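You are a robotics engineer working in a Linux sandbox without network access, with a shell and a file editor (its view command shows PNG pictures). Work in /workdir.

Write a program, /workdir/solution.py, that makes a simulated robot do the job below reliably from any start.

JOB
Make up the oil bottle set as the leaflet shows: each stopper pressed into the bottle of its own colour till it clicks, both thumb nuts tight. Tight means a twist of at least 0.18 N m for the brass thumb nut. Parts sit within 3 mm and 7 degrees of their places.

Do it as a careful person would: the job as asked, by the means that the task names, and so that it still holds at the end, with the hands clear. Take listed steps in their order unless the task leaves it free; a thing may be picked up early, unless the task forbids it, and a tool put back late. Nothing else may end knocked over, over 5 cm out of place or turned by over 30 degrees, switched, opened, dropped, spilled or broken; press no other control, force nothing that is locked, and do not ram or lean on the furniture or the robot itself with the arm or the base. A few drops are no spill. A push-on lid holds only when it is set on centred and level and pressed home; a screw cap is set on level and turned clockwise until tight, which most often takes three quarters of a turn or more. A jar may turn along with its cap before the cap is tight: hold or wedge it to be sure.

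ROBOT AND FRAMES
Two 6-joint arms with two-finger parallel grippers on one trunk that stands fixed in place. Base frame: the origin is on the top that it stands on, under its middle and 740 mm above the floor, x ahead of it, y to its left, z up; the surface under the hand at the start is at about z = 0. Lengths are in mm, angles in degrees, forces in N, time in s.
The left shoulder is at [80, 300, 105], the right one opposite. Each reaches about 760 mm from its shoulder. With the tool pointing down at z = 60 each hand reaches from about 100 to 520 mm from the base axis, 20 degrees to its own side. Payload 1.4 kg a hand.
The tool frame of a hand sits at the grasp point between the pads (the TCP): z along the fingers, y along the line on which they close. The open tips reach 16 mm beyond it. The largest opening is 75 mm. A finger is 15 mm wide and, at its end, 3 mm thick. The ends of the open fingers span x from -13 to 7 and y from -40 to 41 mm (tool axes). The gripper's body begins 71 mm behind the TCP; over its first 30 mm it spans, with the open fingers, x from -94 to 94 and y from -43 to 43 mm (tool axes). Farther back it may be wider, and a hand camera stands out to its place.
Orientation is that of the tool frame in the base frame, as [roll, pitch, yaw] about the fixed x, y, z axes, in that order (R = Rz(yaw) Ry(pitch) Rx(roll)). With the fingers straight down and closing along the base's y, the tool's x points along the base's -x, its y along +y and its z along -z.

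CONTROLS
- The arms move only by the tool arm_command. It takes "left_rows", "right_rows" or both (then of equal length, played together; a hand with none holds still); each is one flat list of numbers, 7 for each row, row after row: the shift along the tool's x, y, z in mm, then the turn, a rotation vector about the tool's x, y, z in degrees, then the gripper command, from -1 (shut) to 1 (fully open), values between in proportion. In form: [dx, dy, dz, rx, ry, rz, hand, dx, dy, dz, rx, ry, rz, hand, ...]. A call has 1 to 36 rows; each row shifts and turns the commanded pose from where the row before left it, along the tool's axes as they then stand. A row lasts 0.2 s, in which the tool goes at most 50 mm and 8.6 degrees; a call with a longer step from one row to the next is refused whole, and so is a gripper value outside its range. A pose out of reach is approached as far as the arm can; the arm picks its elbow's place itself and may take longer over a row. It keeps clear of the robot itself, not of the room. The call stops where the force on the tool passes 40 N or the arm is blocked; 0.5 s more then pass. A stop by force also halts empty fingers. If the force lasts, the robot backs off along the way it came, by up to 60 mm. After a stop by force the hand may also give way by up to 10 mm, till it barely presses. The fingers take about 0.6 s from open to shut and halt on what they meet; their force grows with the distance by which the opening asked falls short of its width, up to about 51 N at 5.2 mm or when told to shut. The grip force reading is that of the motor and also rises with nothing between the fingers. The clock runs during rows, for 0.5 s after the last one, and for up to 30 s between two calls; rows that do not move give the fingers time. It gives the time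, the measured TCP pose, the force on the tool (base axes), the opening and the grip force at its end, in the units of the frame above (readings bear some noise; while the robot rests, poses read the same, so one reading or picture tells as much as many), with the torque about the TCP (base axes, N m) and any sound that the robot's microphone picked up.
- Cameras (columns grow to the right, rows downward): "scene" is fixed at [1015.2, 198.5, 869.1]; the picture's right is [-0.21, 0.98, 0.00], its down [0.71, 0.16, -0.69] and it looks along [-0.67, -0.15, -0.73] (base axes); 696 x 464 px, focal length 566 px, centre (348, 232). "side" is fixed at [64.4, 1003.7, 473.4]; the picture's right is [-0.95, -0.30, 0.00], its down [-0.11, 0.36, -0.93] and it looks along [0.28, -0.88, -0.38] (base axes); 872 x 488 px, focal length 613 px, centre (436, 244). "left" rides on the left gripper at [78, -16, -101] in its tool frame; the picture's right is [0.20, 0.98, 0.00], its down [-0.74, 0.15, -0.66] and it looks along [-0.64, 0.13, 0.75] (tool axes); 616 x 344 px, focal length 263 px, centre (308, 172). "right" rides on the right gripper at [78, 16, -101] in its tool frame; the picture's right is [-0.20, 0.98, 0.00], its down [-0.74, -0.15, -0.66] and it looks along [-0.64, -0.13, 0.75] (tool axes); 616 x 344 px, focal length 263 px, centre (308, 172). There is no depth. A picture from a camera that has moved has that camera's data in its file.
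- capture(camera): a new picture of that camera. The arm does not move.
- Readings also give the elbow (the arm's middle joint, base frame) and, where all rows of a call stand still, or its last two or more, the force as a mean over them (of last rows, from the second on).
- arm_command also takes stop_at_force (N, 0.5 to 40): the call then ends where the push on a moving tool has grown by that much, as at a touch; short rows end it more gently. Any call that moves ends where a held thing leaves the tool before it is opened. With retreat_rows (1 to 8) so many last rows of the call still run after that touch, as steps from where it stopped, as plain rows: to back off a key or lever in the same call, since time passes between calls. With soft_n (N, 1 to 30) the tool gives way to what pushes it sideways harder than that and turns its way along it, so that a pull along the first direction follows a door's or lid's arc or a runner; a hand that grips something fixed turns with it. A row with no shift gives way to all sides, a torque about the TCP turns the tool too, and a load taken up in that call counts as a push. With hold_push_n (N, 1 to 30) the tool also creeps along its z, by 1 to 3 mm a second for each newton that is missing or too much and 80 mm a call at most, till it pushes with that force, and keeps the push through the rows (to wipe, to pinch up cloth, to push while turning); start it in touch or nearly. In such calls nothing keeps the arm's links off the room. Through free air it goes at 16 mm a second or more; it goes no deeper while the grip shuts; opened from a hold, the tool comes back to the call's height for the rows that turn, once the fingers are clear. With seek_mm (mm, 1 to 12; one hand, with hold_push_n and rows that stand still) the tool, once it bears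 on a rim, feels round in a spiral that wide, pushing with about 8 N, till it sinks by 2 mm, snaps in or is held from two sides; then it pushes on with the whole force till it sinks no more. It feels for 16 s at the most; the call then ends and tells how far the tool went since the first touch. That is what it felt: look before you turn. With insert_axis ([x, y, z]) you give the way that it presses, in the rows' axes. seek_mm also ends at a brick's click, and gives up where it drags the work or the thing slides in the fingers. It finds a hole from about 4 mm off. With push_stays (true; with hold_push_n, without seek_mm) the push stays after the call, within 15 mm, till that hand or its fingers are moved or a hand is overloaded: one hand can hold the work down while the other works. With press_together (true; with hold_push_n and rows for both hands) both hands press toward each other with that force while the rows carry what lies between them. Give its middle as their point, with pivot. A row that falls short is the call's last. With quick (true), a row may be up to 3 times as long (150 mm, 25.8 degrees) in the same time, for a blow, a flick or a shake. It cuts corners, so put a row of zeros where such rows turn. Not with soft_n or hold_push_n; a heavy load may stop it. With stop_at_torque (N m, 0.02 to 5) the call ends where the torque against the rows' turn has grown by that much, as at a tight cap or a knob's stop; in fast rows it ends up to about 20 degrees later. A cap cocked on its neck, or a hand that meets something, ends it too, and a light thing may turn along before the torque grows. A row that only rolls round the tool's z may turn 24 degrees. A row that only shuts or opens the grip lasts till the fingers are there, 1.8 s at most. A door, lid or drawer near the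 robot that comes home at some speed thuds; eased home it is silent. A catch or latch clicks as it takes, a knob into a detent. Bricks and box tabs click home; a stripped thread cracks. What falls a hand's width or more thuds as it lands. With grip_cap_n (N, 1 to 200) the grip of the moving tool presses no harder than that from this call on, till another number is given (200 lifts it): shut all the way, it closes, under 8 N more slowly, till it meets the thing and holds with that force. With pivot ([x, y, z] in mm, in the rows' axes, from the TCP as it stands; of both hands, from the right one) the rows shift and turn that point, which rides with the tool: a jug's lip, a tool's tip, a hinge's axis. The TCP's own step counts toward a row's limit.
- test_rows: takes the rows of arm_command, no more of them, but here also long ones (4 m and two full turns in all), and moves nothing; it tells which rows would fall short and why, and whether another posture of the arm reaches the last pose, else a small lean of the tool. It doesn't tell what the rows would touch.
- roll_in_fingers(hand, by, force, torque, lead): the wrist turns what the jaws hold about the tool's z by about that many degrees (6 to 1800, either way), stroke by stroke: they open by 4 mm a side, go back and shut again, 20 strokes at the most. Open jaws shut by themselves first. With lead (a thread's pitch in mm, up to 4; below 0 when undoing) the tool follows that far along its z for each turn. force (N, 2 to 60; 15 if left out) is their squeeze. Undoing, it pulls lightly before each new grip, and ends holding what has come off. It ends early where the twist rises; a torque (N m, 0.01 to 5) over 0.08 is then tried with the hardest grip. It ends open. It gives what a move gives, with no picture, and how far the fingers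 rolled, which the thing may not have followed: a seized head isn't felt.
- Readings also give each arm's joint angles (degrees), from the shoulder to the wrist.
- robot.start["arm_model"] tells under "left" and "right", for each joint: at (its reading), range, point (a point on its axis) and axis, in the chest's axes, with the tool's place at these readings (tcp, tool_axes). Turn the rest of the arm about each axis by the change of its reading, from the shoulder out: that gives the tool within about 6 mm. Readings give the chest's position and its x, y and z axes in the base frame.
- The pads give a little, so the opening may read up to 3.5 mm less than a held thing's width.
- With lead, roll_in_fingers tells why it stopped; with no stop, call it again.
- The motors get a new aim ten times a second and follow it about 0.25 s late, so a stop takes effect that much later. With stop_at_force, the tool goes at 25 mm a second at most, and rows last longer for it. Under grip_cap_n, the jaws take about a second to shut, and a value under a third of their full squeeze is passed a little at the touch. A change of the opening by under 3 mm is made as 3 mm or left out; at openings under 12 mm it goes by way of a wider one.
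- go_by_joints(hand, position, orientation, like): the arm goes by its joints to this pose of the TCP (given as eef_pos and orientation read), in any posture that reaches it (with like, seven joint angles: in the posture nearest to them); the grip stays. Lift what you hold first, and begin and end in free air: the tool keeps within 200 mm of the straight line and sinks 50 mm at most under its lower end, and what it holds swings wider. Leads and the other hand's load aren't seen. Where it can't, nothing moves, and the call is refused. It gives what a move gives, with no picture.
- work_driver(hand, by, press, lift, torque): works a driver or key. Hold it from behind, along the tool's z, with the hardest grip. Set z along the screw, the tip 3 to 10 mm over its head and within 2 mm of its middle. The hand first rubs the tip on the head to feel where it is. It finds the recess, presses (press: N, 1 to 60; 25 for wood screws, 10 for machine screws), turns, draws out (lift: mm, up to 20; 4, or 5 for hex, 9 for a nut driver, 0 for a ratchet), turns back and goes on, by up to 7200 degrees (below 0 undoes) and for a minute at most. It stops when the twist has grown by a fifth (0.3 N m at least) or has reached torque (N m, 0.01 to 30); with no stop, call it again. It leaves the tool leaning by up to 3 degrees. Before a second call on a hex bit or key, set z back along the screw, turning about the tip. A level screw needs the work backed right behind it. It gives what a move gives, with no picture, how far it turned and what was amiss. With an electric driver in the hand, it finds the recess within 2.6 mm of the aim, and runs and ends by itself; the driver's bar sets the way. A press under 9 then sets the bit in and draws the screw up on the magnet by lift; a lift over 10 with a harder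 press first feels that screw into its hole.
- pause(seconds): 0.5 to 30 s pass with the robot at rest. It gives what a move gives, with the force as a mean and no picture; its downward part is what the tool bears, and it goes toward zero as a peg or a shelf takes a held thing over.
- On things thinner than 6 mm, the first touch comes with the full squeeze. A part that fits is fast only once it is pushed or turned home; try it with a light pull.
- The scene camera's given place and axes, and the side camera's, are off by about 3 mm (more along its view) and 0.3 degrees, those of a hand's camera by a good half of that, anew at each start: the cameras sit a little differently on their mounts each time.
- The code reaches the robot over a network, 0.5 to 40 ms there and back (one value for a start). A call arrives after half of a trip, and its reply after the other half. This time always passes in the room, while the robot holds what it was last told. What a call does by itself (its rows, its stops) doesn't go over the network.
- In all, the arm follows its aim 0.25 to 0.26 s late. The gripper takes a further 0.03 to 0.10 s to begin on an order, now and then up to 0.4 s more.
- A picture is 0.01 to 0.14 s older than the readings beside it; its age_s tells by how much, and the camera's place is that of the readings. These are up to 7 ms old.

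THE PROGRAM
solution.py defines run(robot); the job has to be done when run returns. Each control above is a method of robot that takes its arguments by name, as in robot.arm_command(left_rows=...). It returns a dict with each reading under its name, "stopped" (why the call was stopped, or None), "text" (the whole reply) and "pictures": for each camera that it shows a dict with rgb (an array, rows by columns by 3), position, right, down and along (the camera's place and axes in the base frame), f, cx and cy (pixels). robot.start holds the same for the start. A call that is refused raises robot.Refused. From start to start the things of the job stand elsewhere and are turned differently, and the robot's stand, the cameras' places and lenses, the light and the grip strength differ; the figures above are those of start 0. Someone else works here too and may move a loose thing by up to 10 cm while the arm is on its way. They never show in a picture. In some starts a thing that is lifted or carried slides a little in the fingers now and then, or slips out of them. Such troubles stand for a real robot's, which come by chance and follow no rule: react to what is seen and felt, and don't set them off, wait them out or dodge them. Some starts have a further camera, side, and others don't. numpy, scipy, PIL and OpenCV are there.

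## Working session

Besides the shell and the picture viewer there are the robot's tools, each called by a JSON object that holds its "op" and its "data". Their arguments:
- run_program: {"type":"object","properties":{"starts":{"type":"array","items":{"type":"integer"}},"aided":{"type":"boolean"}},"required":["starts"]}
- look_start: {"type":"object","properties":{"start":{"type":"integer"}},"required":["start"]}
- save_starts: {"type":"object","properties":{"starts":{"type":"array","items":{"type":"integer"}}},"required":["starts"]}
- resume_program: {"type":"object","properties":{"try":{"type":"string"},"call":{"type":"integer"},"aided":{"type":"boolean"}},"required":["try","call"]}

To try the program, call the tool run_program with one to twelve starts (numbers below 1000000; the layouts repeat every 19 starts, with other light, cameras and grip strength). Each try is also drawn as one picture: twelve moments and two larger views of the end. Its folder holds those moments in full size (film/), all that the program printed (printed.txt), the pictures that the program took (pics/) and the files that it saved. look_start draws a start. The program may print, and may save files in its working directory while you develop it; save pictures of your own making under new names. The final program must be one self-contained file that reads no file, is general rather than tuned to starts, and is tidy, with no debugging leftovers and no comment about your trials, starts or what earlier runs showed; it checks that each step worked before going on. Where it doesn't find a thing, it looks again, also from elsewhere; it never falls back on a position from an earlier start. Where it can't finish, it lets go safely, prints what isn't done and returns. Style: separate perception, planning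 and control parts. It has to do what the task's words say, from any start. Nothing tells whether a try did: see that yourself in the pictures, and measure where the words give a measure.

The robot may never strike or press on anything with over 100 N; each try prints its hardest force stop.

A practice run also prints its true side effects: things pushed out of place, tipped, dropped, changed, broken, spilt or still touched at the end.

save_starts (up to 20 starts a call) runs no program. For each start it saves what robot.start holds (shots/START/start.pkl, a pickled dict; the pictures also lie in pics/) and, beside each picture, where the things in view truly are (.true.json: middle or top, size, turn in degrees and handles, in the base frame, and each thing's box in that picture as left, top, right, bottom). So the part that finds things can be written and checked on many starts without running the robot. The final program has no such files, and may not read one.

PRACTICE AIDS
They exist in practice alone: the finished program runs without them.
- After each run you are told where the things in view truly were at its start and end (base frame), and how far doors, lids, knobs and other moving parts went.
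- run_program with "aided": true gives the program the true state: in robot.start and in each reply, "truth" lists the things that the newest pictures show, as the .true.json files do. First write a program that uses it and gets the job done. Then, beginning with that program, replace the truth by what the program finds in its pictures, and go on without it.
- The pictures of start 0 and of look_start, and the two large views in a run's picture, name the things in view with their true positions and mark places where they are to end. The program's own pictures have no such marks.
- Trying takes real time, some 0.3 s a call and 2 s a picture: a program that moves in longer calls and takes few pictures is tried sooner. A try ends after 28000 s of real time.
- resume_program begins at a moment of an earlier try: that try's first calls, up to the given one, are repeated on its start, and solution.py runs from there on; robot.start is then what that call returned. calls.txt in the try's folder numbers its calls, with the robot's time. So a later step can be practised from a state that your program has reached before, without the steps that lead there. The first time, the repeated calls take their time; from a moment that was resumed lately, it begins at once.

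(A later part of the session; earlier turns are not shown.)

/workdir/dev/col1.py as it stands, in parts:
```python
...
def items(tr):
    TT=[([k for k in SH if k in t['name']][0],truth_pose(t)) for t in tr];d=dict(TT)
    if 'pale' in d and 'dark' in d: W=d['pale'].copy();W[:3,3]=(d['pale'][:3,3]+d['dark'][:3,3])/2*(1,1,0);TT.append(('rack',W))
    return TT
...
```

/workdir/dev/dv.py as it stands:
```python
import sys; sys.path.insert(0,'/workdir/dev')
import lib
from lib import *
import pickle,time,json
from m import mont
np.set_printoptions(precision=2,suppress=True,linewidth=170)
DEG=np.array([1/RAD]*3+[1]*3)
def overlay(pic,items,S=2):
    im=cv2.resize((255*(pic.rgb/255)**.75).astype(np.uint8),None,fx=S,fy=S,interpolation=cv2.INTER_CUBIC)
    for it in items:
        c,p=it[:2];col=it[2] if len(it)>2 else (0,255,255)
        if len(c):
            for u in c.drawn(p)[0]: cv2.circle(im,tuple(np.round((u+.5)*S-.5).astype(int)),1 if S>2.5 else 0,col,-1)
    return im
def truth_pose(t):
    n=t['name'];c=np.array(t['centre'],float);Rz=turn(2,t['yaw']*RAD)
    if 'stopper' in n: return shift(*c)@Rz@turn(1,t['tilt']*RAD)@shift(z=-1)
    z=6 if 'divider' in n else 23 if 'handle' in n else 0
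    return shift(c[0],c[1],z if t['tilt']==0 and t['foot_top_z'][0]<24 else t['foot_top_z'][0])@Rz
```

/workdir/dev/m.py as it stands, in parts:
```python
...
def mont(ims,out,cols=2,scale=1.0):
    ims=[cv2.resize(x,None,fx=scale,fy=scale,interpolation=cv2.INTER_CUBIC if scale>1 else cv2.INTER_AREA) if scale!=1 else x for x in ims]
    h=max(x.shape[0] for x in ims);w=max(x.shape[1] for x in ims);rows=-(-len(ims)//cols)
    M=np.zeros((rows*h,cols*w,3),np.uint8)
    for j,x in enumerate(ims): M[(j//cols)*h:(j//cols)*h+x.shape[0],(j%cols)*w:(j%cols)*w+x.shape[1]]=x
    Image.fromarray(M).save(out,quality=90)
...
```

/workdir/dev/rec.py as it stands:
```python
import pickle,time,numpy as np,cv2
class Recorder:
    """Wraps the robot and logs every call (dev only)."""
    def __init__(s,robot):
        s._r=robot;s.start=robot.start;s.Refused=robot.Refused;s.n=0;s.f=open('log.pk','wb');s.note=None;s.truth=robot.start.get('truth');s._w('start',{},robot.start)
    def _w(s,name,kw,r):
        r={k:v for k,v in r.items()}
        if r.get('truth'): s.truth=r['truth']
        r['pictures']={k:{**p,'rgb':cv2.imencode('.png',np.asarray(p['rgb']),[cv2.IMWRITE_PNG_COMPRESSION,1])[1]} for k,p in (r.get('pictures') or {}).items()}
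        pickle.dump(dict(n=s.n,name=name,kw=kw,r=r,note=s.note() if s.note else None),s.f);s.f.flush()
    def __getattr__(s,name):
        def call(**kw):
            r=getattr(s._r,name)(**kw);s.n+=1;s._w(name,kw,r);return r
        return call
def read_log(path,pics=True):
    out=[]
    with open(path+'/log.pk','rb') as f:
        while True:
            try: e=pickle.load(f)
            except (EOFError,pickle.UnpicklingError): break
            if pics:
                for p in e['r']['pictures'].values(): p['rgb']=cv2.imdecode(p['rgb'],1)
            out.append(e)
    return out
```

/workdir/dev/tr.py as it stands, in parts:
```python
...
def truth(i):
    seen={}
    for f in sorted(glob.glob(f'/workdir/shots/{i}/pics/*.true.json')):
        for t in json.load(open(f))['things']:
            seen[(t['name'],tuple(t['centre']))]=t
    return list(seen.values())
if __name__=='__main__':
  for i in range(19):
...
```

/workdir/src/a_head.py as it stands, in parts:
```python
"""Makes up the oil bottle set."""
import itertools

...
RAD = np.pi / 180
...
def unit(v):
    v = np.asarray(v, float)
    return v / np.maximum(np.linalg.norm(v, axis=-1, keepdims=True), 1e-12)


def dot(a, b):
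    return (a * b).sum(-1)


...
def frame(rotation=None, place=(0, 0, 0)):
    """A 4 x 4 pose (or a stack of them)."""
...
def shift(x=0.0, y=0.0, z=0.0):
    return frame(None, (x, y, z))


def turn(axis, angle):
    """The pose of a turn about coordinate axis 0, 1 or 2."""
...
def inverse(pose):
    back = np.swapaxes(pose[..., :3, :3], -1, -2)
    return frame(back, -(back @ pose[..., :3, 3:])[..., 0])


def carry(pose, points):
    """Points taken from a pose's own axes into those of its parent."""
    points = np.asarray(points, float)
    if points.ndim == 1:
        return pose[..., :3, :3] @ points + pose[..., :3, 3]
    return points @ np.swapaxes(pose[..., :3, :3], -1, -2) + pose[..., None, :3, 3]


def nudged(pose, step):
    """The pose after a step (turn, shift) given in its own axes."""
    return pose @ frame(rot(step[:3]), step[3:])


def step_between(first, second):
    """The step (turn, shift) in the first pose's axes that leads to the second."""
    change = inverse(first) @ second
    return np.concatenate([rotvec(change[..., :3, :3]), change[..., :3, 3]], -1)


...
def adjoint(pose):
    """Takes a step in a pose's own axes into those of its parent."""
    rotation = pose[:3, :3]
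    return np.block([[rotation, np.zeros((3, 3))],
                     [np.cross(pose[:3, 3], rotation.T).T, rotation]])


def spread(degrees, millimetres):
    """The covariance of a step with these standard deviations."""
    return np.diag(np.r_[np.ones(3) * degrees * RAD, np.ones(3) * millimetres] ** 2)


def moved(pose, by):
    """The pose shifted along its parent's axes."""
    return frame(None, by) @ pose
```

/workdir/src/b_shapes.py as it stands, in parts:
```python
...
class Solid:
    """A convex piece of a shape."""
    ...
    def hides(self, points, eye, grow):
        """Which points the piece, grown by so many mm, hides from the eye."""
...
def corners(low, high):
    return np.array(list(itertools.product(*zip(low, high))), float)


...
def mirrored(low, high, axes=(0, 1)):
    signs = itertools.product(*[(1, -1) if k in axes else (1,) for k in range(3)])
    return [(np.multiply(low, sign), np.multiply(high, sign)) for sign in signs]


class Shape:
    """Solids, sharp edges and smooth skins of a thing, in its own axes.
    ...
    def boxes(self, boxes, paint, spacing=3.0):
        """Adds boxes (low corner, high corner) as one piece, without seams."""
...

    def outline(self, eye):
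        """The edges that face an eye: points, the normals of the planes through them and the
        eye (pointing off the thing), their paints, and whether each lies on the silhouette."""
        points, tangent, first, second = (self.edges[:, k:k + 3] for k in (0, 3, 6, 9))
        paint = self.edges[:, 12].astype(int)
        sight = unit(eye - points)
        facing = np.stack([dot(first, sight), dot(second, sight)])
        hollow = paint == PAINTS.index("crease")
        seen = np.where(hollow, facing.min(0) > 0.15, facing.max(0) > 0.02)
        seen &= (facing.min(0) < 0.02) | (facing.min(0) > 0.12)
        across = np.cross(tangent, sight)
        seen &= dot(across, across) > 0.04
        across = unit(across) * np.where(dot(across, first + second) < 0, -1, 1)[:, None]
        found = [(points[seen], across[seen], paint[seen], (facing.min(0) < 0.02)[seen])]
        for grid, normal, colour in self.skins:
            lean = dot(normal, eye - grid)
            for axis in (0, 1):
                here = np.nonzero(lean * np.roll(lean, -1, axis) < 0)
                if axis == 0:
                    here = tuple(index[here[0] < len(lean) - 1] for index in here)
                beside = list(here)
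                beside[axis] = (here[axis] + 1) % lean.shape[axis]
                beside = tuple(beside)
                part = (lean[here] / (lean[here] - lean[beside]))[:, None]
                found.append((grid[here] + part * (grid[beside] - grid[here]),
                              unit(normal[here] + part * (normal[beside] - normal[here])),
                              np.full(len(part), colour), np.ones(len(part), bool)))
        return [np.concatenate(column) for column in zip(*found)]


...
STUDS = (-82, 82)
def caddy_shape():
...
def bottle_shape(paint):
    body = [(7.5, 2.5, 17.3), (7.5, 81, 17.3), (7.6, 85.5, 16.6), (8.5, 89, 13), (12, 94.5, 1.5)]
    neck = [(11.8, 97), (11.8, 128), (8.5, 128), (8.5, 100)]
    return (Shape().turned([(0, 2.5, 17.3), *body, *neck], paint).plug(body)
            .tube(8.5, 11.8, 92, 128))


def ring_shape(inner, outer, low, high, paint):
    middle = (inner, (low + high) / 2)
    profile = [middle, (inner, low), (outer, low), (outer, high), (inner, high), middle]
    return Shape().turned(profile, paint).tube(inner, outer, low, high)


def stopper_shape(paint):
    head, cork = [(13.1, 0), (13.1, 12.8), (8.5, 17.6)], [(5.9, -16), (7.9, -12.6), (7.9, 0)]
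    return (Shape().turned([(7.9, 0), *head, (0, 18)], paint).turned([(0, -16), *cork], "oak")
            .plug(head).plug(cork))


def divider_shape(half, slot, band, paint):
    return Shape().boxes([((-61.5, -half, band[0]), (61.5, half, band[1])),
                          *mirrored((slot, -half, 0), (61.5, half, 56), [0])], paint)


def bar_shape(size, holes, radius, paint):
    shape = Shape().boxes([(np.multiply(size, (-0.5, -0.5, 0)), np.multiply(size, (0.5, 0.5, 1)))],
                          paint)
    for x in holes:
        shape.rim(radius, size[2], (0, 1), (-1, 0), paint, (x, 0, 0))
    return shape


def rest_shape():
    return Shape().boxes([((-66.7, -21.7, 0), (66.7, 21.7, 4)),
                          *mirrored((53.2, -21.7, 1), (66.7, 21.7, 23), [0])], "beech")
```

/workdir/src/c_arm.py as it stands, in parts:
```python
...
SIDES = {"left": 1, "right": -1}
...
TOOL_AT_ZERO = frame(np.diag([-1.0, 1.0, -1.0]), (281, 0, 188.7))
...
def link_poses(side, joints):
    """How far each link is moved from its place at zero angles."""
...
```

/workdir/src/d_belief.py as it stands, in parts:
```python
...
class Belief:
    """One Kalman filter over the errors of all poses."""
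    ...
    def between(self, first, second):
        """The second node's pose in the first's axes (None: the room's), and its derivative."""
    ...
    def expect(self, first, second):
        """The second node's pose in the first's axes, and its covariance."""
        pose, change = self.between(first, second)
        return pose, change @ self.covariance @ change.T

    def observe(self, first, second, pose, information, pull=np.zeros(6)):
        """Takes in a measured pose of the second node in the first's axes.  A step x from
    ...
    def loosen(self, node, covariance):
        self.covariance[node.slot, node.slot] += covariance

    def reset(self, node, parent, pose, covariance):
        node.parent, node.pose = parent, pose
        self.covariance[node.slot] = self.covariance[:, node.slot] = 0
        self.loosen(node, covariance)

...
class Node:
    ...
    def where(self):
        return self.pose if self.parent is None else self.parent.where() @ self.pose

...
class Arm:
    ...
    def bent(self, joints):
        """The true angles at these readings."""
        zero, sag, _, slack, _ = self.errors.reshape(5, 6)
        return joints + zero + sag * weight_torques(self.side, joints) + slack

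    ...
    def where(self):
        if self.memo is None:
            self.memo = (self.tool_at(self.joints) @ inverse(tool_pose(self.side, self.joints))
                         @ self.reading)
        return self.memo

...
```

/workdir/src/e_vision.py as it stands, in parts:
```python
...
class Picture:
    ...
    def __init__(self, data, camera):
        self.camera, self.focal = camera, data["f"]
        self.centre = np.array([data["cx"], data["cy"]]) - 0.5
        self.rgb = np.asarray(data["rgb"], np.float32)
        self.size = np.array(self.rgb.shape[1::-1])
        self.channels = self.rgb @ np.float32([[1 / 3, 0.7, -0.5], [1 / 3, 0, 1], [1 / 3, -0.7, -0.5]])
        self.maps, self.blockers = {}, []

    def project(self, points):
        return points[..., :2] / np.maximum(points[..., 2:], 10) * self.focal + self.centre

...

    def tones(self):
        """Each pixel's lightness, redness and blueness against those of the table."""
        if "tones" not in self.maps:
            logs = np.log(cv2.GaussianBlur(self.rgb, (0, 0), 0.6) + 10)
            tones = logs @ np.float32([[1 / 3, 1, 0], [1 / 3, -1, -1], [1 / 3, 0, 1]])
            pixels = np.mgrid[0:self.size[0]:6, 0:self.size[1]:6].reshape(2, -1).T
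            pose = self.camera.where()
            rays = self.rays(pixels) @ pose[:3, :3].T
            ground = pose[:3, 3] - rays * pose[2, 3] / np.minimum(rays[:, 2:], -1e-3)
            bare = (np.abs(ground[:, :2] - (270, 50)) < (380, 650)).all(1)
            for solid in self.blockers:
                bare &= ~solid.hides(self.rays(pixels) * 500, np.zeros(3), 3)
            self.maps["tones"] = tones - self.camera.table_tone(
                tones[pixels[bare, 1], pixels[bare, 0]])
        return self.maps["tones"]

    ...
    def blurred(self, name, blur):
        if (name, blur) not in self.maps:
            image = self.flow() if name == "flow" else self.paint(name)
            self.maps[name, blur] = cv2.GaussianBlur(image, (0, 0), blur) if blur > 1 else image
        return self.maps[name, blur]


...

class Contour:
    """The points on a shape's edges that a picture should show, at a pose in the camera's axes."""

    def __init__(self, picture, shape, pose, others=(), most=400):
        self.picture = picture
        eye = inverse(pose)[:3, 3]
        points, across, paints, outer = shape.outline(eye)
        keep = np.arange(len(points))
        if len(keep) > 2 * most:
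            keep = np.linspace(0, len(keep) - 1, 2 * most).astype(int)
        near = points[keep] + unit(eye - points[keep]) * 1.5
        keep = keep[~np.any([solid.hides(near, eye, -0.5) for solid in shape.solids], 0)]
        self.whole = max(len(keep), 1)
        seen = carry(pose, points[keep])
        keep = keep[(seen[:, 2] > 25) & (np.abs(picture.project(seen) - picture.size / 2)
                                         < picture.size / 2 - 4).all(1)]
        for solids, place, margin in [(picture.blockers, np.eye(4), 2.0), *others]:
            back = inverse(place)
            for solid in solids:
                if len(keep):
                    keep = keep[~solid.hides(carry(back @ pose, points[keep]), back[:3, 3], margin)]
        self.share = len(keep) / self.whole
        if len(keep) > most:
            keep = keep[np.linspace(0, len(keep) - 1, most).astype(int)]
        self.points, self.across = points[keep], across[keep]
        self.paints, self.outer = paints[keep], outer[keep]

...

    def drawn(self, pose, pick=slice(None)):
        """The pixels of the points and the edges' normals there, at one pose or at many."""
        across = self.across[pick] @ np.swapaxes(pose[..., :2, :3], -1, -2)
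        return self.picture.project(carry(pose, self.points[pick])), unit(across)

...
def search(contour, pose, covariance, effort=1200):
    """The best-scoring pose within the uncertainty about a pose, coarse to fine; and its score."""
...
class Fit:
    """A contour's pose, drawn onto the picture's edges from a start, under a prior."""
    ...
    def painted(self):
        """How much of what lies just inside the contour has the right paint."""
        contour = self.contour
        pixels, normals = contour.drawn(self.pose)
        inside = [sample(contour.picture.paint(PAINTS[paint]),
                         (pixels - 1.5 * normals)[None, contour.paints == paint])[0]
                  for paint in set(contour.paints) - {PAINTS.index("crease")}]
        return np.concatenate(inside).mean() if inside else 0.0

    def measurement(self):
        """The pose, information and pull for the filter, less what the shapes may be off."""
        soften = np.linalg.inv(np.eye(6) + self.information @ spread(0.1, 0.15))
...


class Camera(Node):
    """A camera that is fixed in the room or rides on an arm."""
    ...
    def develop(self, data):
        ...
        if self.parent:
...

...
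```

View /workdir/v/a.jpg

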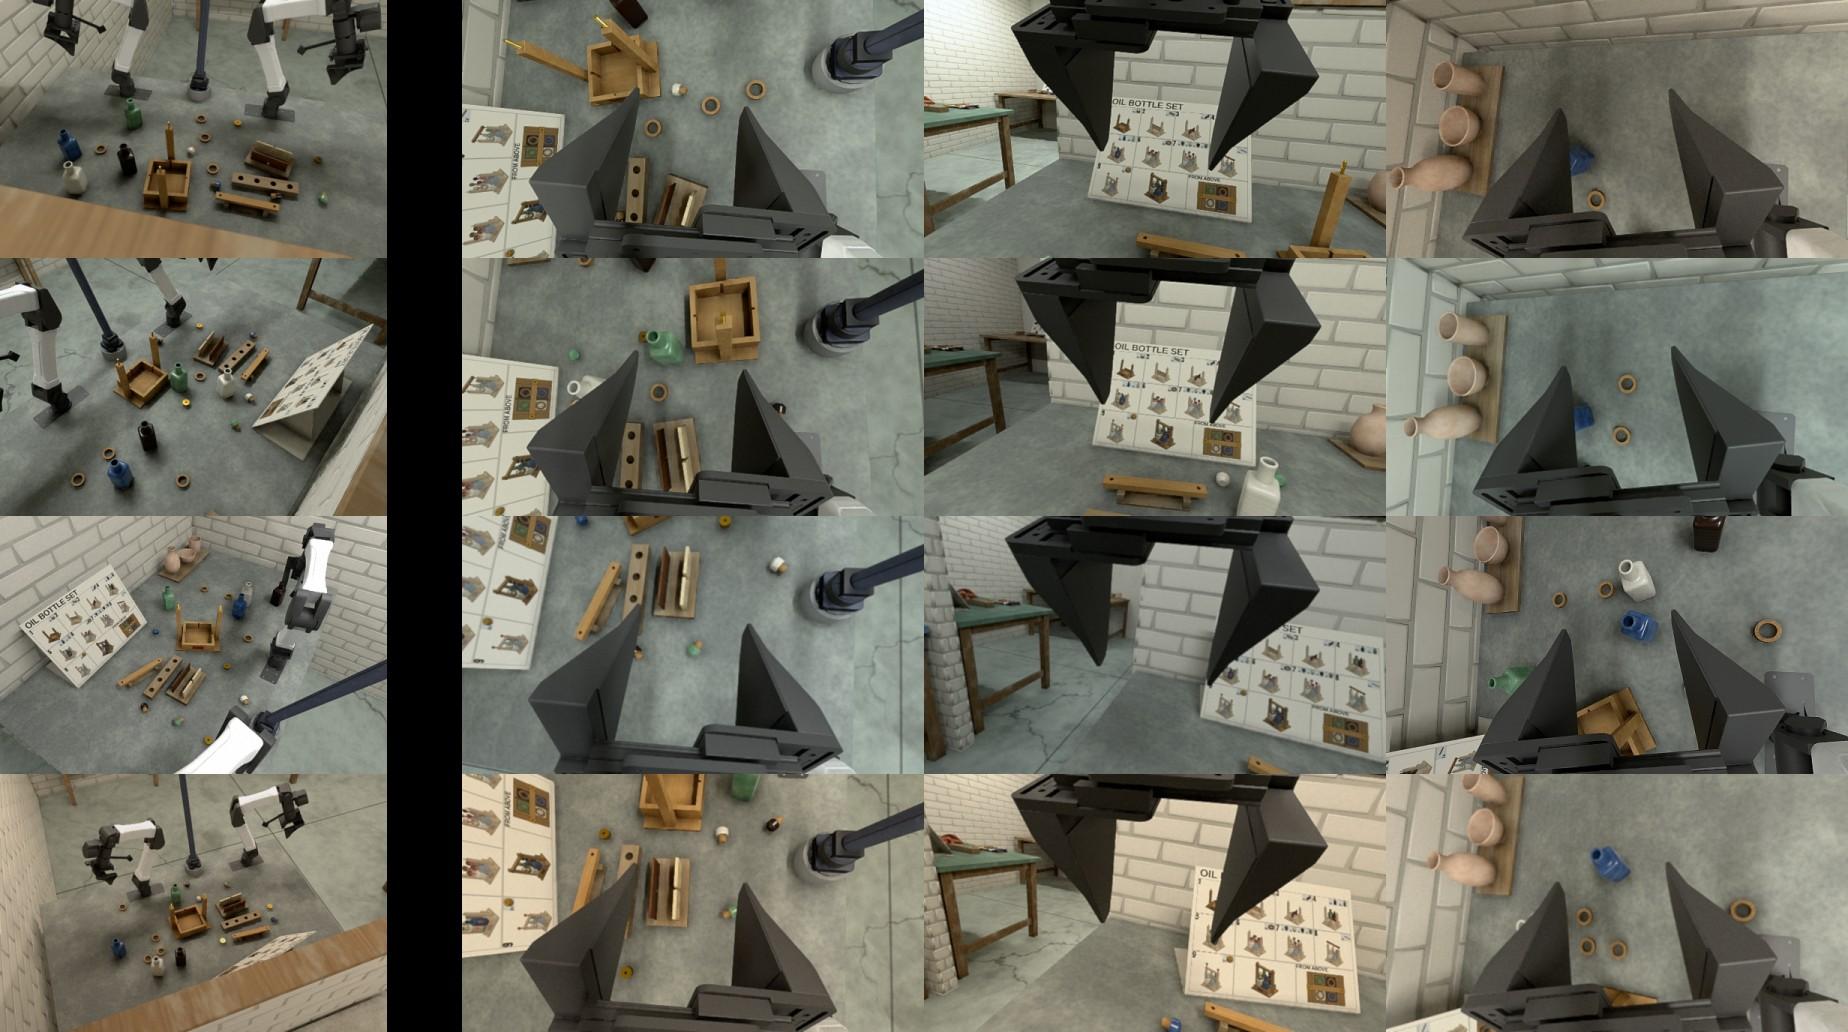

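```bash
cd /workdir; python3 - <<'E'
s=open('src/b_shapes.py').read()
s=s.replace('''    def outline(self, eye):''','''    def join(self, other, at):
        """Adds the solids and sharp edges of another shape."""
        self.solids += [Solid(solid.points + at) for solid in other.solids]
        self.edges = np.vstack([self.edges, other.edges + np.r_[at, np.zeros(10)]])
        return self

    def outline(self, eye):''')
s+='''

def leaflet_shape():
    shape = Shape().boxes([((-210, 0, 0), (210, 2, 297))], "white", 8)
    return shape.join(Shape().boxes([((61, -0.5, 18), (178, 0, 94))], "oak", 5), (0, 0, 0))


class Kind:
    """A sort of thing.

    hull: boxes (low corner, high corner, radius of the upright edges) that hold it.
    rests: its poses on the table, but for their place and turn.
    turns: how many turns about its own z look alike.
    mark: a point of it and the paint that shows there."""

    def __init__(self, shape, hull, turns, mark, rests=(np.eye(4),), carries=()):
        self.shape, self.turns, self.mark, self.rests = shape, turns, mark, rests
        low, high, self.rounding = (np.array(column, float) for column in zip(*hull))
        self.middles, self.halves = (low + high) / 2, np.abs(high - low) / 2
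        self.bounds = corners((self.middles - self.halves).min(0), (self.middles + self.halves).max(0))
        self.middle, self.size = self.bounds.mean(0), np.linalg.norm(np.ptp(self.bounds, axis=0))
        self.carries, self.loaded = carries, Shape().join(shape, (0, 0, 0)) if carries else shape
        for name, at in carries:
            self.loaded.join(KINDS[name].shape, at)

    def distance(self, points):
        """How far points in its axes lie outside the hull."""
        out = np.abs(points[..., None, :] - self.middles) - self.halves
        flat = out[..., :2] + self.rounding[:, None]
        flat = (np.linalg.norm(np.maximum(flat, 0), axis=-1) + np.minimum(flat.max(-1), 0)
                - self.rounding)
        high = out[..., 2]
        return (np.hypot(np.maximum(flat, 0), np.maximum(high, 0))
                + np.minimum(np.maximum(flat, high), 0)).min(-1)


def block(x, y, low, high, rounding=0, at=0):
    return (at - x, -y, low), (at + x, y, high), rounding


def disc(radius, low, high, at=0):
    return block(radius, radius, low, high, radius, at)


COLOURS = ("black", "green", "blue", "white")
KINDS = {}
KINDS["caddy"] = Kind(caddy_shape(), [
    block(94, 68, 0, 9), *[(*box, 0) for box in mirrored((57, -68, 0), (68, 68, 45), [0])
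                           + mirrored((-68, 57, 0), (68, 68, 45), [1])],
    *[block(9, 10.5, 0, 184.2, 0, x) for x in STUDS], *[disc(3, 184, 209, x) for x in STUDS]],
    2, ((0, 0, 30), "oak"))
KINDS["pale divider"] = Kind(divider_shape(3, 2.6, (0, 28), "pale"), [block(61.5, 3, 0, 56)],
                             2, ((0, 0, 20), "pale"), [shift(z=3) @ turn(0, np.pi / 2)])
KINDS["dark divider"] = Kind(divider_shape(2, 3.6, (28, 56), "dark"), [block(61.5, 2, 0, 56)],
                             2, ((0, 0, 36), "dark"), [shift(z=2) @ turn(0, np.pi / 2)])
KINDS["handle"] = Kind(bar_shape((192, 22, 12), STUDS, 4, "oak"), [block(96, 11, 0, 12)],
                       2, ((0, 0, 6), "oak"))
KINDS["rack"] = Kind(bar_shape((150, 90, 20), (), 0, "beech"), [block(75, 45, 0, 20)],
                     1, ((0, 0, 20), "beech"),
                     carries=(("pale divider", (0, -24, 6)), ("dark divider", (0, 24, 6))))
KINDS["rest"] = Kind(rest_shape(), [block(67, 22, 0, 4), block(7, 22, 0, 23, 0, -60),
                                    block(7, 22, 0, 23, 0, 60)],
                     2, ((0, 0, 29), "oak"), carries=(("handle", (0, 0, 23)),))
KINDS["block"] = Kind(bar_shape((210, 40, 24), (-78, -26, 26, 78), 9.5, "beech"),
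                      [block(105, 20, 0, 24)], 2, ((0, 0, 24), "beech"))
KINDS["leaflet"] = Kind(leaflet_shape(), [((-212, -2, -5), (212, 30, 300), 0)],
                        1, ((120, 0, 56), "oak"), [turn(0, -30 * RAD)])
KINDS["collar"] = Kind(ring_shape(13.8, 19.9, 0, 11, "oak"), [disc(20, 0, 11)], 24, ((0, 0, 8), "oak"))
KINDS["nut"] = Kind(ring_shape(3.2, 12.7, 4, 16, "brass"), [disc(13, 0, 16)], 24, ((0, 0, 12), "brass"))
for _colour in COLOURS:
    KINDS[_colour + " bottle"] = Kind(
        bottle_shape(_colour), [block(25, 25, 0, 87, 7), block(19, 19, 80, 93, 10), disc(12, 90, 128)],
        4, ((0, 0, 50), _colour))
    KINDS[_colour + " stopper"] = Kind(
        stopper_shape(_colour), [disc(13.2, 0, 18), disc(8, -16, 0)], 24,
        ((0, 0, -8), "oak") if _colour in ("white", "black") else ((0, 0, 8), _colour),
        [shift(z=13.5) @ turn(1, 93 * RAD)])
'''
open('src/b_shapes.py','w').write(s)

s=open('src/c_arm.py').read()
s+='''

def chain_of_balls(start, end, count, radius):
    return np.c_[np.linspace(start, end, count), np.full(count, radius)]


LINK_BALLS = (
    (1, chain_of_balls((80, 0, 140), (80, 0, 369), 7, 48)),
    (2, np.vstack([chain_of_balls((100, 0, 400), (140, 0, 429), 2, 50),
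                   chain_of_balls((180, 0, 429), (325, 0, 429), 5, 45)])),
    (3, np.array([(375, 0, 400, 40), (375, 0, 355, 42), (395, 0, 355, 42)])),
    (4, np.array([(325, 0, 355, 42)])))


@functools.lru_cache(64)
def hand_balls(side, opening):
    """Balls (middle, radius) that cover a hand, in the tool's axes, with a little to spare."""
    balls = [chain_of_balls((-44, 0, -105), (-44, 0, -140), 2, 36), [(-82, 0, -97, 20)],
             chain_of_balls((-5, 0, -120), (65, -14 * side, -113), 5, 14), [(87, -18 * side, -111, 21)]]
    balls += [chain_of_balls((-80, y, -75), (-4, y, -75), 5, 16) for y in (-33, -11, 11, 33)]
    for z, back, half, count in ((13.5, -4, 1.6, 4), (7, -8, 2.2, 4), (0, -13, 2.8, 5),
                                 (-8, -19, 3.4, 5), (-17, -25, 4.5, 5), (-28, -33, 7, 4),
                                 (-41, -42, 10, 4), (-57, -85, 13, 6)):
        y = opening / 2 + half - 0.04 * z
        balls += [chain_of_balls((8 - half, s * y, z), (back, s * y, z), count, half) for s in (-1, 1)]
    return np.vstack(balls)


def arm_balls(side, joints, held):
    """The middles and radii of the balls over an arm's links and of those that its tool holds."""
    links = link_poses(side, joints)
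    parts = [(links[k], balls) for k, balls in LINK_BALLS] + [(links[5] @ TOOL_AT_ZERO, held)]
    return (np.concatenate([carry(pose, balls[:, :3]) for pose, balls in parts], -2),
            np.concatenate([balls[:, 3] for _, balls in parts]))
'''
open('src/c_arm.py','w').write(s)
s=open('src/a_head.py').read()
s=s.replace("import itertools","import functools\nimport itertools")
open('src/a_head.py','w').write(s)

s=open('src/e_vision.py').read()
s=s.replace("self.maps, self.blockers = {}, []","self.maps, self.blockers, self.balls = {}, [], np.zeros((0, 4))")
s=s.replace('''    def tones(self):''','''    def shows(self, points):
        """Which points, in the camera's axes, lie in the picture and not behind the robot."""
        shown = (points[:, 2] > 25) & (np.abs(self.project(points) - self.size / 2)
                                       < self.size / 2 - 4).all(1)
        for solid in self.blockers:
            shown[shown] = ~solid.hides(points[shown], np.zeros(3), 2.0)
        sight = unit(points[shown])
        along = sight @ self.balls[:, :3].T
        hit = dot(self.balls[:, :3], self.balls[:, :3]) - along ** 2 < self.balls[:, 3] ** 2
        shown[shown] = ~(hit & (along > 0) & (along < dot(sight, points[shown])[:, None])).any(1)
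        return shown

    def tones(self):''')
s=s.replace('''            for solid in self.blockers:
                bare &= ~solid.hides(self.rays(pixels) * 500, np.zeros(3), 3)
''','''            bare[bare] = self.shows(carry(inverse(pose), ground[bare]))
''')
s=s.replace('''        seen = carry(pose, points[keep])
        keep = keep[(seen[:, 2] > 25) & (np.abs(picture.project(seen) - picture.size / 2)
                                         < picture.size / 2 - 4).all(1)]
        for solids, place, margin in [(picture.blockers, np.eye(4), 2.0), *others]:
            back = inverse(place)
            for solid in solids:
                if len(keep):
                    keep = keep[~solid.hides(carry(back @ pose, points[keep]), back[:3, 3], margin)]
        self.share''','''        keep = keep[picture.shows(carry(pose, points[keep]))]
        keep = keep[unhidden(carry(pose, points[keep]), others)]
        self.share''')
s=s.replace('''class Contour:''','''def unhidden(points, things):
    """Which points, in a camera's axes, lie behind none of these things (kind, pose)."""
    free, sight = np.ones(len(points), bool), unit(points)
    for kind, pose in things:
        middle = carry(pose, kind.middle)
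        along = sight @ middle
        near = free & (middle @ middle - along ** 2 < kind.size ** 2 / 4)
        near &= along - kind.size / 2 < dot(sight, points)
        if near.any():
            back = inverse(pose)
            own = carry(back, points[near])
            free[near] = ~np.any([solid.hides(own, back[:3, 3], 0.7) for solid in kind.shape.solids], 0)
    return free


class Contour:''')
s=s.replace('''    def drawn(self''','''    def absorb(self, other, pose):
        """Adds the points of another contour, which has this pose in the first one's axes."""
        self.points = np.vstack([self.points, carry(pose, other.points)])
        self.across = np.vstack([self.across, other.across @ pose[:3, :3].T])
        self.paints, self.outer = np.r_[self.paints, other.paints], np.r_[self.outer, other.outer]

    def drawn(self''',1)
s=s.replace('''        return np.concatenate(inside).mean() if inside else 0.0''','''        return min([part.mean() for part in inside if len(part) > 0.2 * len(contour)], default=0)''')
open('src/e_vision.py','w').write(s)
E
cat > src/f_world.py <<'E'
# ======================================================================
# Perception: finding and following the things
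# ======================================================================
TABLE_LOW, TABLE_HIGH = np.array([-80, -760]), np.array([680, 760])
MAST = chain_of_balls((0, 0, 20), (0, 0, 700), 22, 32) + np.outer(np.arange(22) < 3, (0, 0, 0, 24))


class Thing(Node):
    """A thing on the table.  Its freedom is the covariance of the way that it can be nudged."""

    def __init__(self, belief, name):
        super().__init__(belief, None, np.eye(4), np.zeros((6, 6)))
        self.name, self.kind = name, KINDS[name]
        self.found, self.credit, self.freedom = False, 0.0, np.zeros((6, 6))

    def middle(self):
        return carry(self.where(), self.kind.middle)


def level_spread(pose, degrees, millimetres):
    """A covariance in a pose's axes, from standard deviations along those of the room."""
    back = adjoint(frame(pose[:3, :3].T))
    return back @ spread(np.array(degrees), np.array(millimetres)) @ back.T


def sliding(pose, degrees=1.0, millimetres=1.0):
    return level_spread(pose, (0, 0, degrees), (millimetres, millimetres, 0))


class World:
    """The robot's picture of its table."""

    def __init__(self, robot):
        self.robot, self.belief = robot, Belief()
        self.arms = {name: Arm(self.belief, name, robot.start) for name in SIDES}
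        self.cameras = {name: Camera(self.belief, data, self.arms.get(name))
                        for name, data in robot.start["pictures"].items()}
        names = ["caddy", "rack", "rest", "block", "leaflet", "pale divider", "dark divider", "handle",
                 *[colour + " bottle" for colour in COLOURS], *["collar"] * 4, *["nut"] * 2,
                 *[colour + " stopper" for colour in COLOURS]]
        self.things = [Thing(self.belief, name) for name in names]

    def __getitem__(self, name):
        return self.named(name)[0]

    def named(self, name):
        return [thing for thing in self.things if thing.name == name]

    def known(self):
        return [thing for thing in self.things if thing.found]

    def read(self, readings):
        for arm in self.arms.values():
            arm.read(readings)

    def robot_balls(self, arm):
        middles, radii = arm_balls(arm.side, arm.bent(arm.joints),
                                   hand_balls(arm.side, round(arm.opening)))
        return np.c_[middles, radii]

    def photograph(self, name):
        camera = self.cameras[name]
        picture = camera.develop(self.robot.capture(camera=name)["pictures"][name])
        links = sum(len(balls) for _, balls in LINK_BALLS)
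        balls = np.vstack([MAST] + [self.robot_balls(arm)[:links - 4 if arm is camera.parent else None]
                                    for arm in self.arms.values()])
        picture.balls = np.c_[carry(inverse(camera.where()), balls[:, :3]), 0.85 * balls[:, 3]]
        return picture

    def scenery(self, picture, but=()):
        """The kinds of the known things and their poses in a picture's axes."""
        back = inverse(picture.camera.where())
        return [(thing.kind, back @ thing.where()) for thing in self.known() if thing not in but]

    def register(self, picture):
        """Brings a poorly known camera pose near the truth by all known things at once."""
        pose, covariance = self.belief.expect(None, picture.camera)
        if np.trace(covariance[:3, :3]) < (0.9 * RAD) ** 2:
            return
        seen = self.scenery(picture)
        whole = Contour(picture, KINDS["nut"].shape, shift(z=-100))
        for thing, (kind, place) in zip(self.known(), seen):
            others = [other for other in seen if other[1] is not place]
            whole.absorb(Contour(picture, kind.shape, place, others, int(kind.size / 2)), place)
        if len(whole) > 80:
            found, score = search(whole, np.eye(4), covariance, 3000)
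            fit = Fit(whole, found, np.eye(4), covariance, (5, 4, 3))
            if score > 0.35:
                step = step_between(fit.pose, np.eye(4))
                rough = fit.information / 30
                self.belief.observe(None, picture.camera, nudged(pose, step), rough)

    def follow(self, picture, thing, nudges=(0, 3)):
        """Fits a known thing to a picture, if need be allowing that it was nudged by some mm.
        Gives the fit where it is seen, False where it is missing, None without a good view."""
        pose, covariance = self.belief.expect(picture.camera, thing)
        others = self.scenery(picture, [thing])
        contour = Contour(picture, thing.kind.shape, pose, others)
        if len(contour) < 20 or contour.share < 0.15:
            return None
        best, merit = None, 0.5
        for nudge in nudges:
            wide = covariance + thing.freedom * nudge ** 2
            start, drawn = search(contour, pose, wide)[0], contour
            if np.abs(contour.drawn(start)[0] - contour.drawn(pose)[0]).max() > 4:
                drawn = Contour(picture, thing.kind.shape, start, others)
            if len(drawn) < 20:
                continue
            fit = Fit(drawn, start, pose, wide)
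            worth = fit.matched - 0.006 * fit.surprise - 0.05 * np.sqrt(nudge)
            if worth > merit and fit.length > 8 and fit.painted() > 0.15:
                best, merit = (fit, nudge), worth
            if merit > 0.78:
                break
        if best is None:
            return False if contour.share > 0.55 else None
        self.belief.loosen(thing, thing.freedom * (best[1] ** 2 + 0.003))
        self.belief.observe(picture.camera, thing, *best[0].measurement())
        return best[0]

    def look(self, name, *focus, extras=2, nudges=(0, 3)):
        """Takes a picture and follows these things in it, after some large ones that steady
        the camera's pose.  Gives what `follow` says of each."""
        picture = self.photograph(name)
        self.register(picture)
        back, sizes = inverse(picture.camera.where()), {}
        for thing in self.known():
            points = carry(back @ thing.where(), (thing.kind.bounds + thing.kind.middle) / 2)
            if thing not in focus and thing.parent is None and thing.name != "leaflet":
                sizes[thing] = picture.shows(points).mean() * thing.kind.size / np.linalg.norm(points[0])
        for thing in sorted(sizes, key=sizes.get, reverse=True)[:extras]:
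            if sizes[thing] > 0.1:
                self.follow(picture, thing, (0,))
        self.picture = picture
        return [self.follow(picture, thing, nudges) for thing in focus]

    def guesses(self, picture, kind, rest, near):
        """Poses, in the room, at which a kind of thing roughly matches a picture; best first."""
        camera, (mark, paint) = picture.camera.where(), kind.mark
        blur = 2 if kind.size < 100 else 4
        pixels = np.argwhere(picture.blurred(paint, blur)[::blur + 1, ::blur + 1].T > 0.2) * (blur + 1)
        rays = picture.rays(pixels) @ camera[:3, :3].T
        mark = carry(rest, mark)
        places = camera[:3, 3] + rays * (mark[2] - camera[2, 3]) / np.minimum(rays[:, 2:], -1e-3)
        far = TABLE_HIGH + (150 if kind is KINDS["leaflet"] else 0, 0)
        keep = ((places[:, :2] > TABLE_LOW) & (places[:, :2] < far)).all(1)
        if near is not None:
            keep &= np.linalg.norm(places[:, :2] - near[:2], axis=1) < near[2]
        back, others = inverse(camera), self.scenery(picture)
        keep[keep] = picture.shows(carry(back, places[keep]))
        keep[keep] = unhidden(carry(back, places[keep]), others)
        places, tiles = places[keep], pixels[keep] // (24 * blur) @ (1, 100)
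        upright = rest[2, 2] > 0.99
        yaws = np.arange(0, 360 / kind.turns if upright else 360, 30 if blur == 2 else 12) * RAD
        if kind is KINDS["leaflet"]:
            yaws = np.arange(-126, -50, 6) * RAD
        found = []
        for tile in np.unique(tiles):
            best = (0.15, None)
            for yaw in yaws:
                poses = moved(turn(2, yaw) @ moved(rest, -mark), places[tiles == tile])
                contour = Contour(picture, kind.loaded, back @ poses[len(poses) // 2], most=50)
                if contour.share > 0.3:
                    scores = contour.scores(back @ poses, blur) * contour.share ** 0.3
                    best = max(best, (scores.max(), poses[scores.argmax()]), key=lambda item: item[0])
            if best[1] is not None:
                found.append(best)
        return [pose for _, pose in sorted(found, key=lambda item: -item[0])]

    def find(self, picture, name, near=None):
        """Looks all over a picture, or near a place (x, y, radius), for the missing things of a name."""
        missing, kind = [thing for thing in self.named(name) if not thing.found], KINDS[name]
        camera, doubt = self.belief.expect(None, picture.camera)
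        fits = []
        for rest in kind.rests if missing else ():
            for guess in self.guesses(picture, kind, rest, near)[:len(missing) + 3]:
                pose, others = inverse(camera) @ guess, self.scenery(picture)
                back = adjoint(inverse(pose))
                wide = sliding(guess, 10 if kind.size < 100 else 5, 6) + back @ doubt @ back.T
                start = search(Contour(picture, kind.loaded, pose), pose, wide)[0]
                contour = Contour(picture, kind.loaded, start, others)
                if len(contour) > 20 and contour.share > 0.35:
                    fit = Fit(contour, start, pose, wide)
                    score = contour.scores(fit.pose[None], 1)[0]
                    self.note(name, camera @ fit.pose, fit, score)
                    if fit.matched > 0.6 and fit.painted() > 0.35 and score > 0.5 and fit.length > 10:
                        fits.append((score * contour.share ** 0.3, guess, fit))
        for _, guess, fit in sorted(fits, key=lambda item: -item[0]):
            if missing and self.is_vacant(kind, camera @ fit.pose):
                self.admit(missing.pop(0), guess, picture, fit)

    def note(self, *a):
        pass

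    def is_vacant(self, kind, pose):
        points = carry(pose, np.vstack([kind.middles, kind.middle + (kind.bounds - kind.middle) * 0.5]))
        return all(thing.kind.distance(carry(inverse(thing.where()), points)).min() > -1
                   for thing in self.known()) and np.hypot(*pose[:2, 3]) > 60

    def admit(self, thing, guess, picture, fit):
        """Takes a thing that was found, and what it carries, into the filter."""
        lying = guess[2, 2] < 0.99
        self.belief.reset(thing, None, guess, sliding(guess, 30, 50) + level_spread(
            guess, 2.0 if lying else 0.05, 0.6 if lying else 0.05))
        self.belief.observe(picture.camera, thing, *fit.measurement())
        thing.found, thing.credit, thing.freedom = True, 1.0, sliding(guess, 50 / thing.kind.size)
        for name, at in thing.kind.carries:
            part = self[name]
            if not part.found:
                self.belief.reset(part, thing, shift(*at), spread((1.5, 0.1, 0.4), (0.8, 0.6, 0.2)))
                part.found, part.credit, part.freedom = True, 1.0, spread((1, 0.1, 0.3), (1, 0.5, 0.1))

    def forget(self, thing):
        for other in self.things:
            if other.parent is thing and other.found:
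                self.forget(other)
        thing.found = False

    def inspect(self, name):
        """Takes a picture, checks all known things in it and looks for the missing ones."""
        self.look(name, extras=3)
        picture = self.picture
        for thing in self.known():
            fit = self.follow(picture, thing, (0,))
            if fit:
                thing.credit += 1
            elif fit is False and thing.parent is None:
                thing.credit -= 1.2
                if thing.credit < 0:
                    self.forget(thing)
        for name in dict.fromkeys(thing.name for thing in self.things):
            if name not in ("pale divider", "dark divider", "handle"):
                self.find(picture, name)
        return picture
E
cat > dev/det1.py <<'E'
from dv import *
from rec import read_log
from tr import truth
class Replay:
    def __init__(s,L): s.start=L[0]['r'];s.cur=None
    def capture(s,camera): return s.cur['r']
def tname(n):
    for k in ('caddy','handle','collar','nut'):
        if k in n: return k
    return n.replace('oil ','')
def world_im(w,p,S=1):
    return overlay(p,[(Contour(p,t.kind.shape,T,w.scenery(p,[t])),T) for t in w.known() for T in [w.belief.between(p.camera,t)[0]]],S)
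if __name__=='__main__':
  ims=[];notes=[]
  for st in eval(sys.argv[1]):
    L=read_log(f'runs/009_start{st}');R=Replay(L);w=World(R);TR=truth(st);t0=time.time();log=[]
    def err(name,x): return min([np.linalg.norm(x[:2]-t['centre'][:2]) for t in TR if tname(t['name'])==name],default=np.nan)
    w.note=lambda name,T,f,score:notes.append((st,e['n'],name,err(name,carry(T,KINDS[name].middle)),f.matched,f.painted(),score,f.length,f.contour.share))
    for e in L[1:]:
        if e['name']=='capture':
            cam=e['kw']['camera']
            if cam=='side' and len(sys.argv)>2: continue
            R.cur=e;p=w.inspect(cam);log.append(len(w.known()))
            if cam=='scene': ps=p
        else: w.read(e['r'])
    print(st,log,'%.0fs'%(time.time()-t0),'missing',[t.name for t in w.things if not t.found],'off',[(t.name,round(err(t.name,t.middle())),round(t.credit,1)) for t in w.known() if err(t.name,t.middle())>4 or t.credit<2])
    ims.append(world_im(w,ps))
  mont(ims,'v/a.jpg',min(len(ims),3),1 if len(ims)<3 else .9);pickle.dump(notes,open('dev/notes.pkl','wb'))
E
time python3 dev/det1.py "[0,3,6,7,13,15]" 1
```

```text
Traceback (most recent call last):
  File "/workdir/dev/det1.py", line 26, in <module>
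    print(st,log,'%.0fs'%(time.time()-t0),'missing',[t.name for t in w.things if not t.found],'off',[(t.name,round(err(t.name,t.middle())),round(t.credit,1)) for t in w.known() if err(t.name,t.middle())>4 or t.credit<2])
                                                                                                             ~~~~~^^^^^^^^^^^^^^^^^^^^^^^^
ValueError: cannot convert float NaN to integer

real	0m10.254s
user	0m10.119s
sys	0m0.116s
```

View /workdir/v/a.jpg

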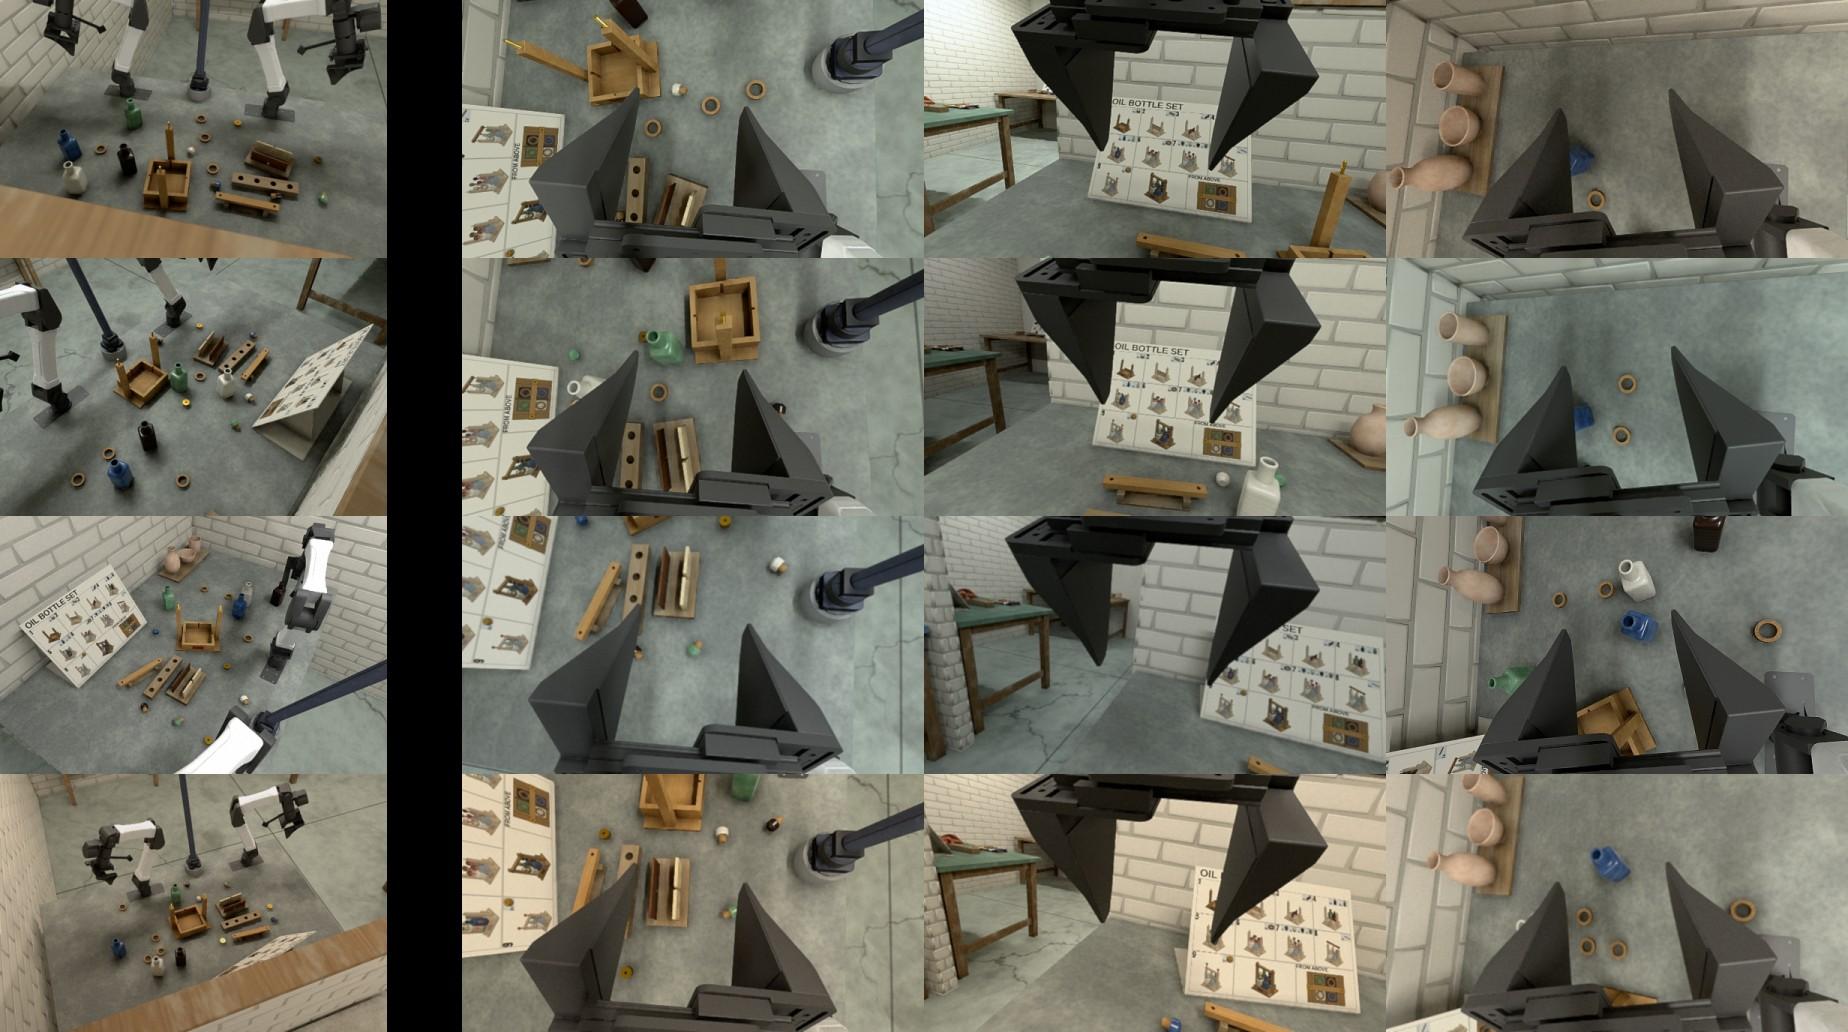

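```bash
cd /workdir; sed -i 's/round(err(t.name,t.middle())),round/float(np.round(err(t.name,t.middle()))),round/' dev/det1.py; time python3 dev/det1.py "[0,3,6,7,13,15,1,8]" 1
```

```text
0 [19, 20, 21, 21, 21, 21, 21, 21, 21, 21, 21, 21, 22] 10s missing [] off [('leaflet', nan, 1.0)]
3 [20, 21, 21, 20, 20, 20, 20, 20, 20, 20, 20, 20, 20] 9s missing ['leaflet', 'green stopper'] off [('caddy', 6.0, 7.0), ('pale divider', 8.0, 5.0), ('dark divider', 8.0, 6.0), ('handle', 9.0, 6.0), ('black bottle', 6.0, 6.0), ('green bottle', 7.0, 6.0), ('blue bottle', 6.0, 7.0), ('white bottle', 8.0, 8.0), ('collar', 7.0, 6.0), ('collar', 6.0, 5.0), ('collar', 6.0, 5.0), ('collar', 7.0, 6.0), ('nut', 6.0, 5.0), ('nut', 7.0, 1.0), ('black stopper', 7.0, 3.0)]
6 [20, 21, 20, 20, 20, 20, 20, 20, 20, 20, 20, 20, 20] 8s missing ['leaflet', 'collar'] off []
7 [19, 19, 19, 21, 21, 20, 20, 20, 20, 21, 22, 22, 22] 6s missing [] off [('black bottle', 5.0, 2.0), ('collar', 1.0, 1.0), ('blue stopper', nan, 1.0)]
13 [18, 18, 19, 19, 19, 20, 20, 20, 20, 21, 21, 21, 21] 10s missing ['leaflet'] off [('handle', 4.0, 8.0), ('black bottle', 4.0, 2.8), ('blue bottle', 5.0, 5.0), ('white bottle', 6.0, 4.0), ('collar', 4.0, 5.0), ('collar', 4.0, 4.0), ('nut', 5.0, 6.0), ('nut', 4.0, 4.0), ('black stopper', 2.0, 1.0)]
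15 [20, 20, 20, 21, 21, 21, 21, 22, 22, 22, 22, 22, 22] 6s missing [] off [('pale divider', 4.0, 6.0), ('dark divider', 4.0, 6.0), ('green bottle', 5.0, 3.0), ('white bottle', 5.0, 6.0), ('collar', 4.0, 5.0), ('collar', 6.0, 4.0), ('collar', 6.0, 3.0), ('collar', 5.0, 4.0), ('black stopper', 5.0, 5.0), ('green stopper', 6.0, 3.0)]
1 [19, 20, 21, 21, 21, 21, 21, 21, 21, 21, 21, 21, 22] 7s missing [] off [('leaflet', nan, 1.0), ('blue bottle', 4.0, 5.0), ('collar', 414.0, 2.8), ('green stopper', 4.0, 6.0)]
8 [17, 20, 20, 20, 20, 20, 20, 21, 21, 21, 21, 21, 21] 8s missing ['leaflet'] off [('black bottle', 5.0, 6.0), ('green bottle', 5.0, 5.0), ('white bottle', 5.0, 5.0), ('collar', 143.0, 6.0), ('collar', 4.0, 6.0), ('collar', 4.0, 4.0)]
real	1m6.324s
user	1m6.261s
sys	0m0.208s
```

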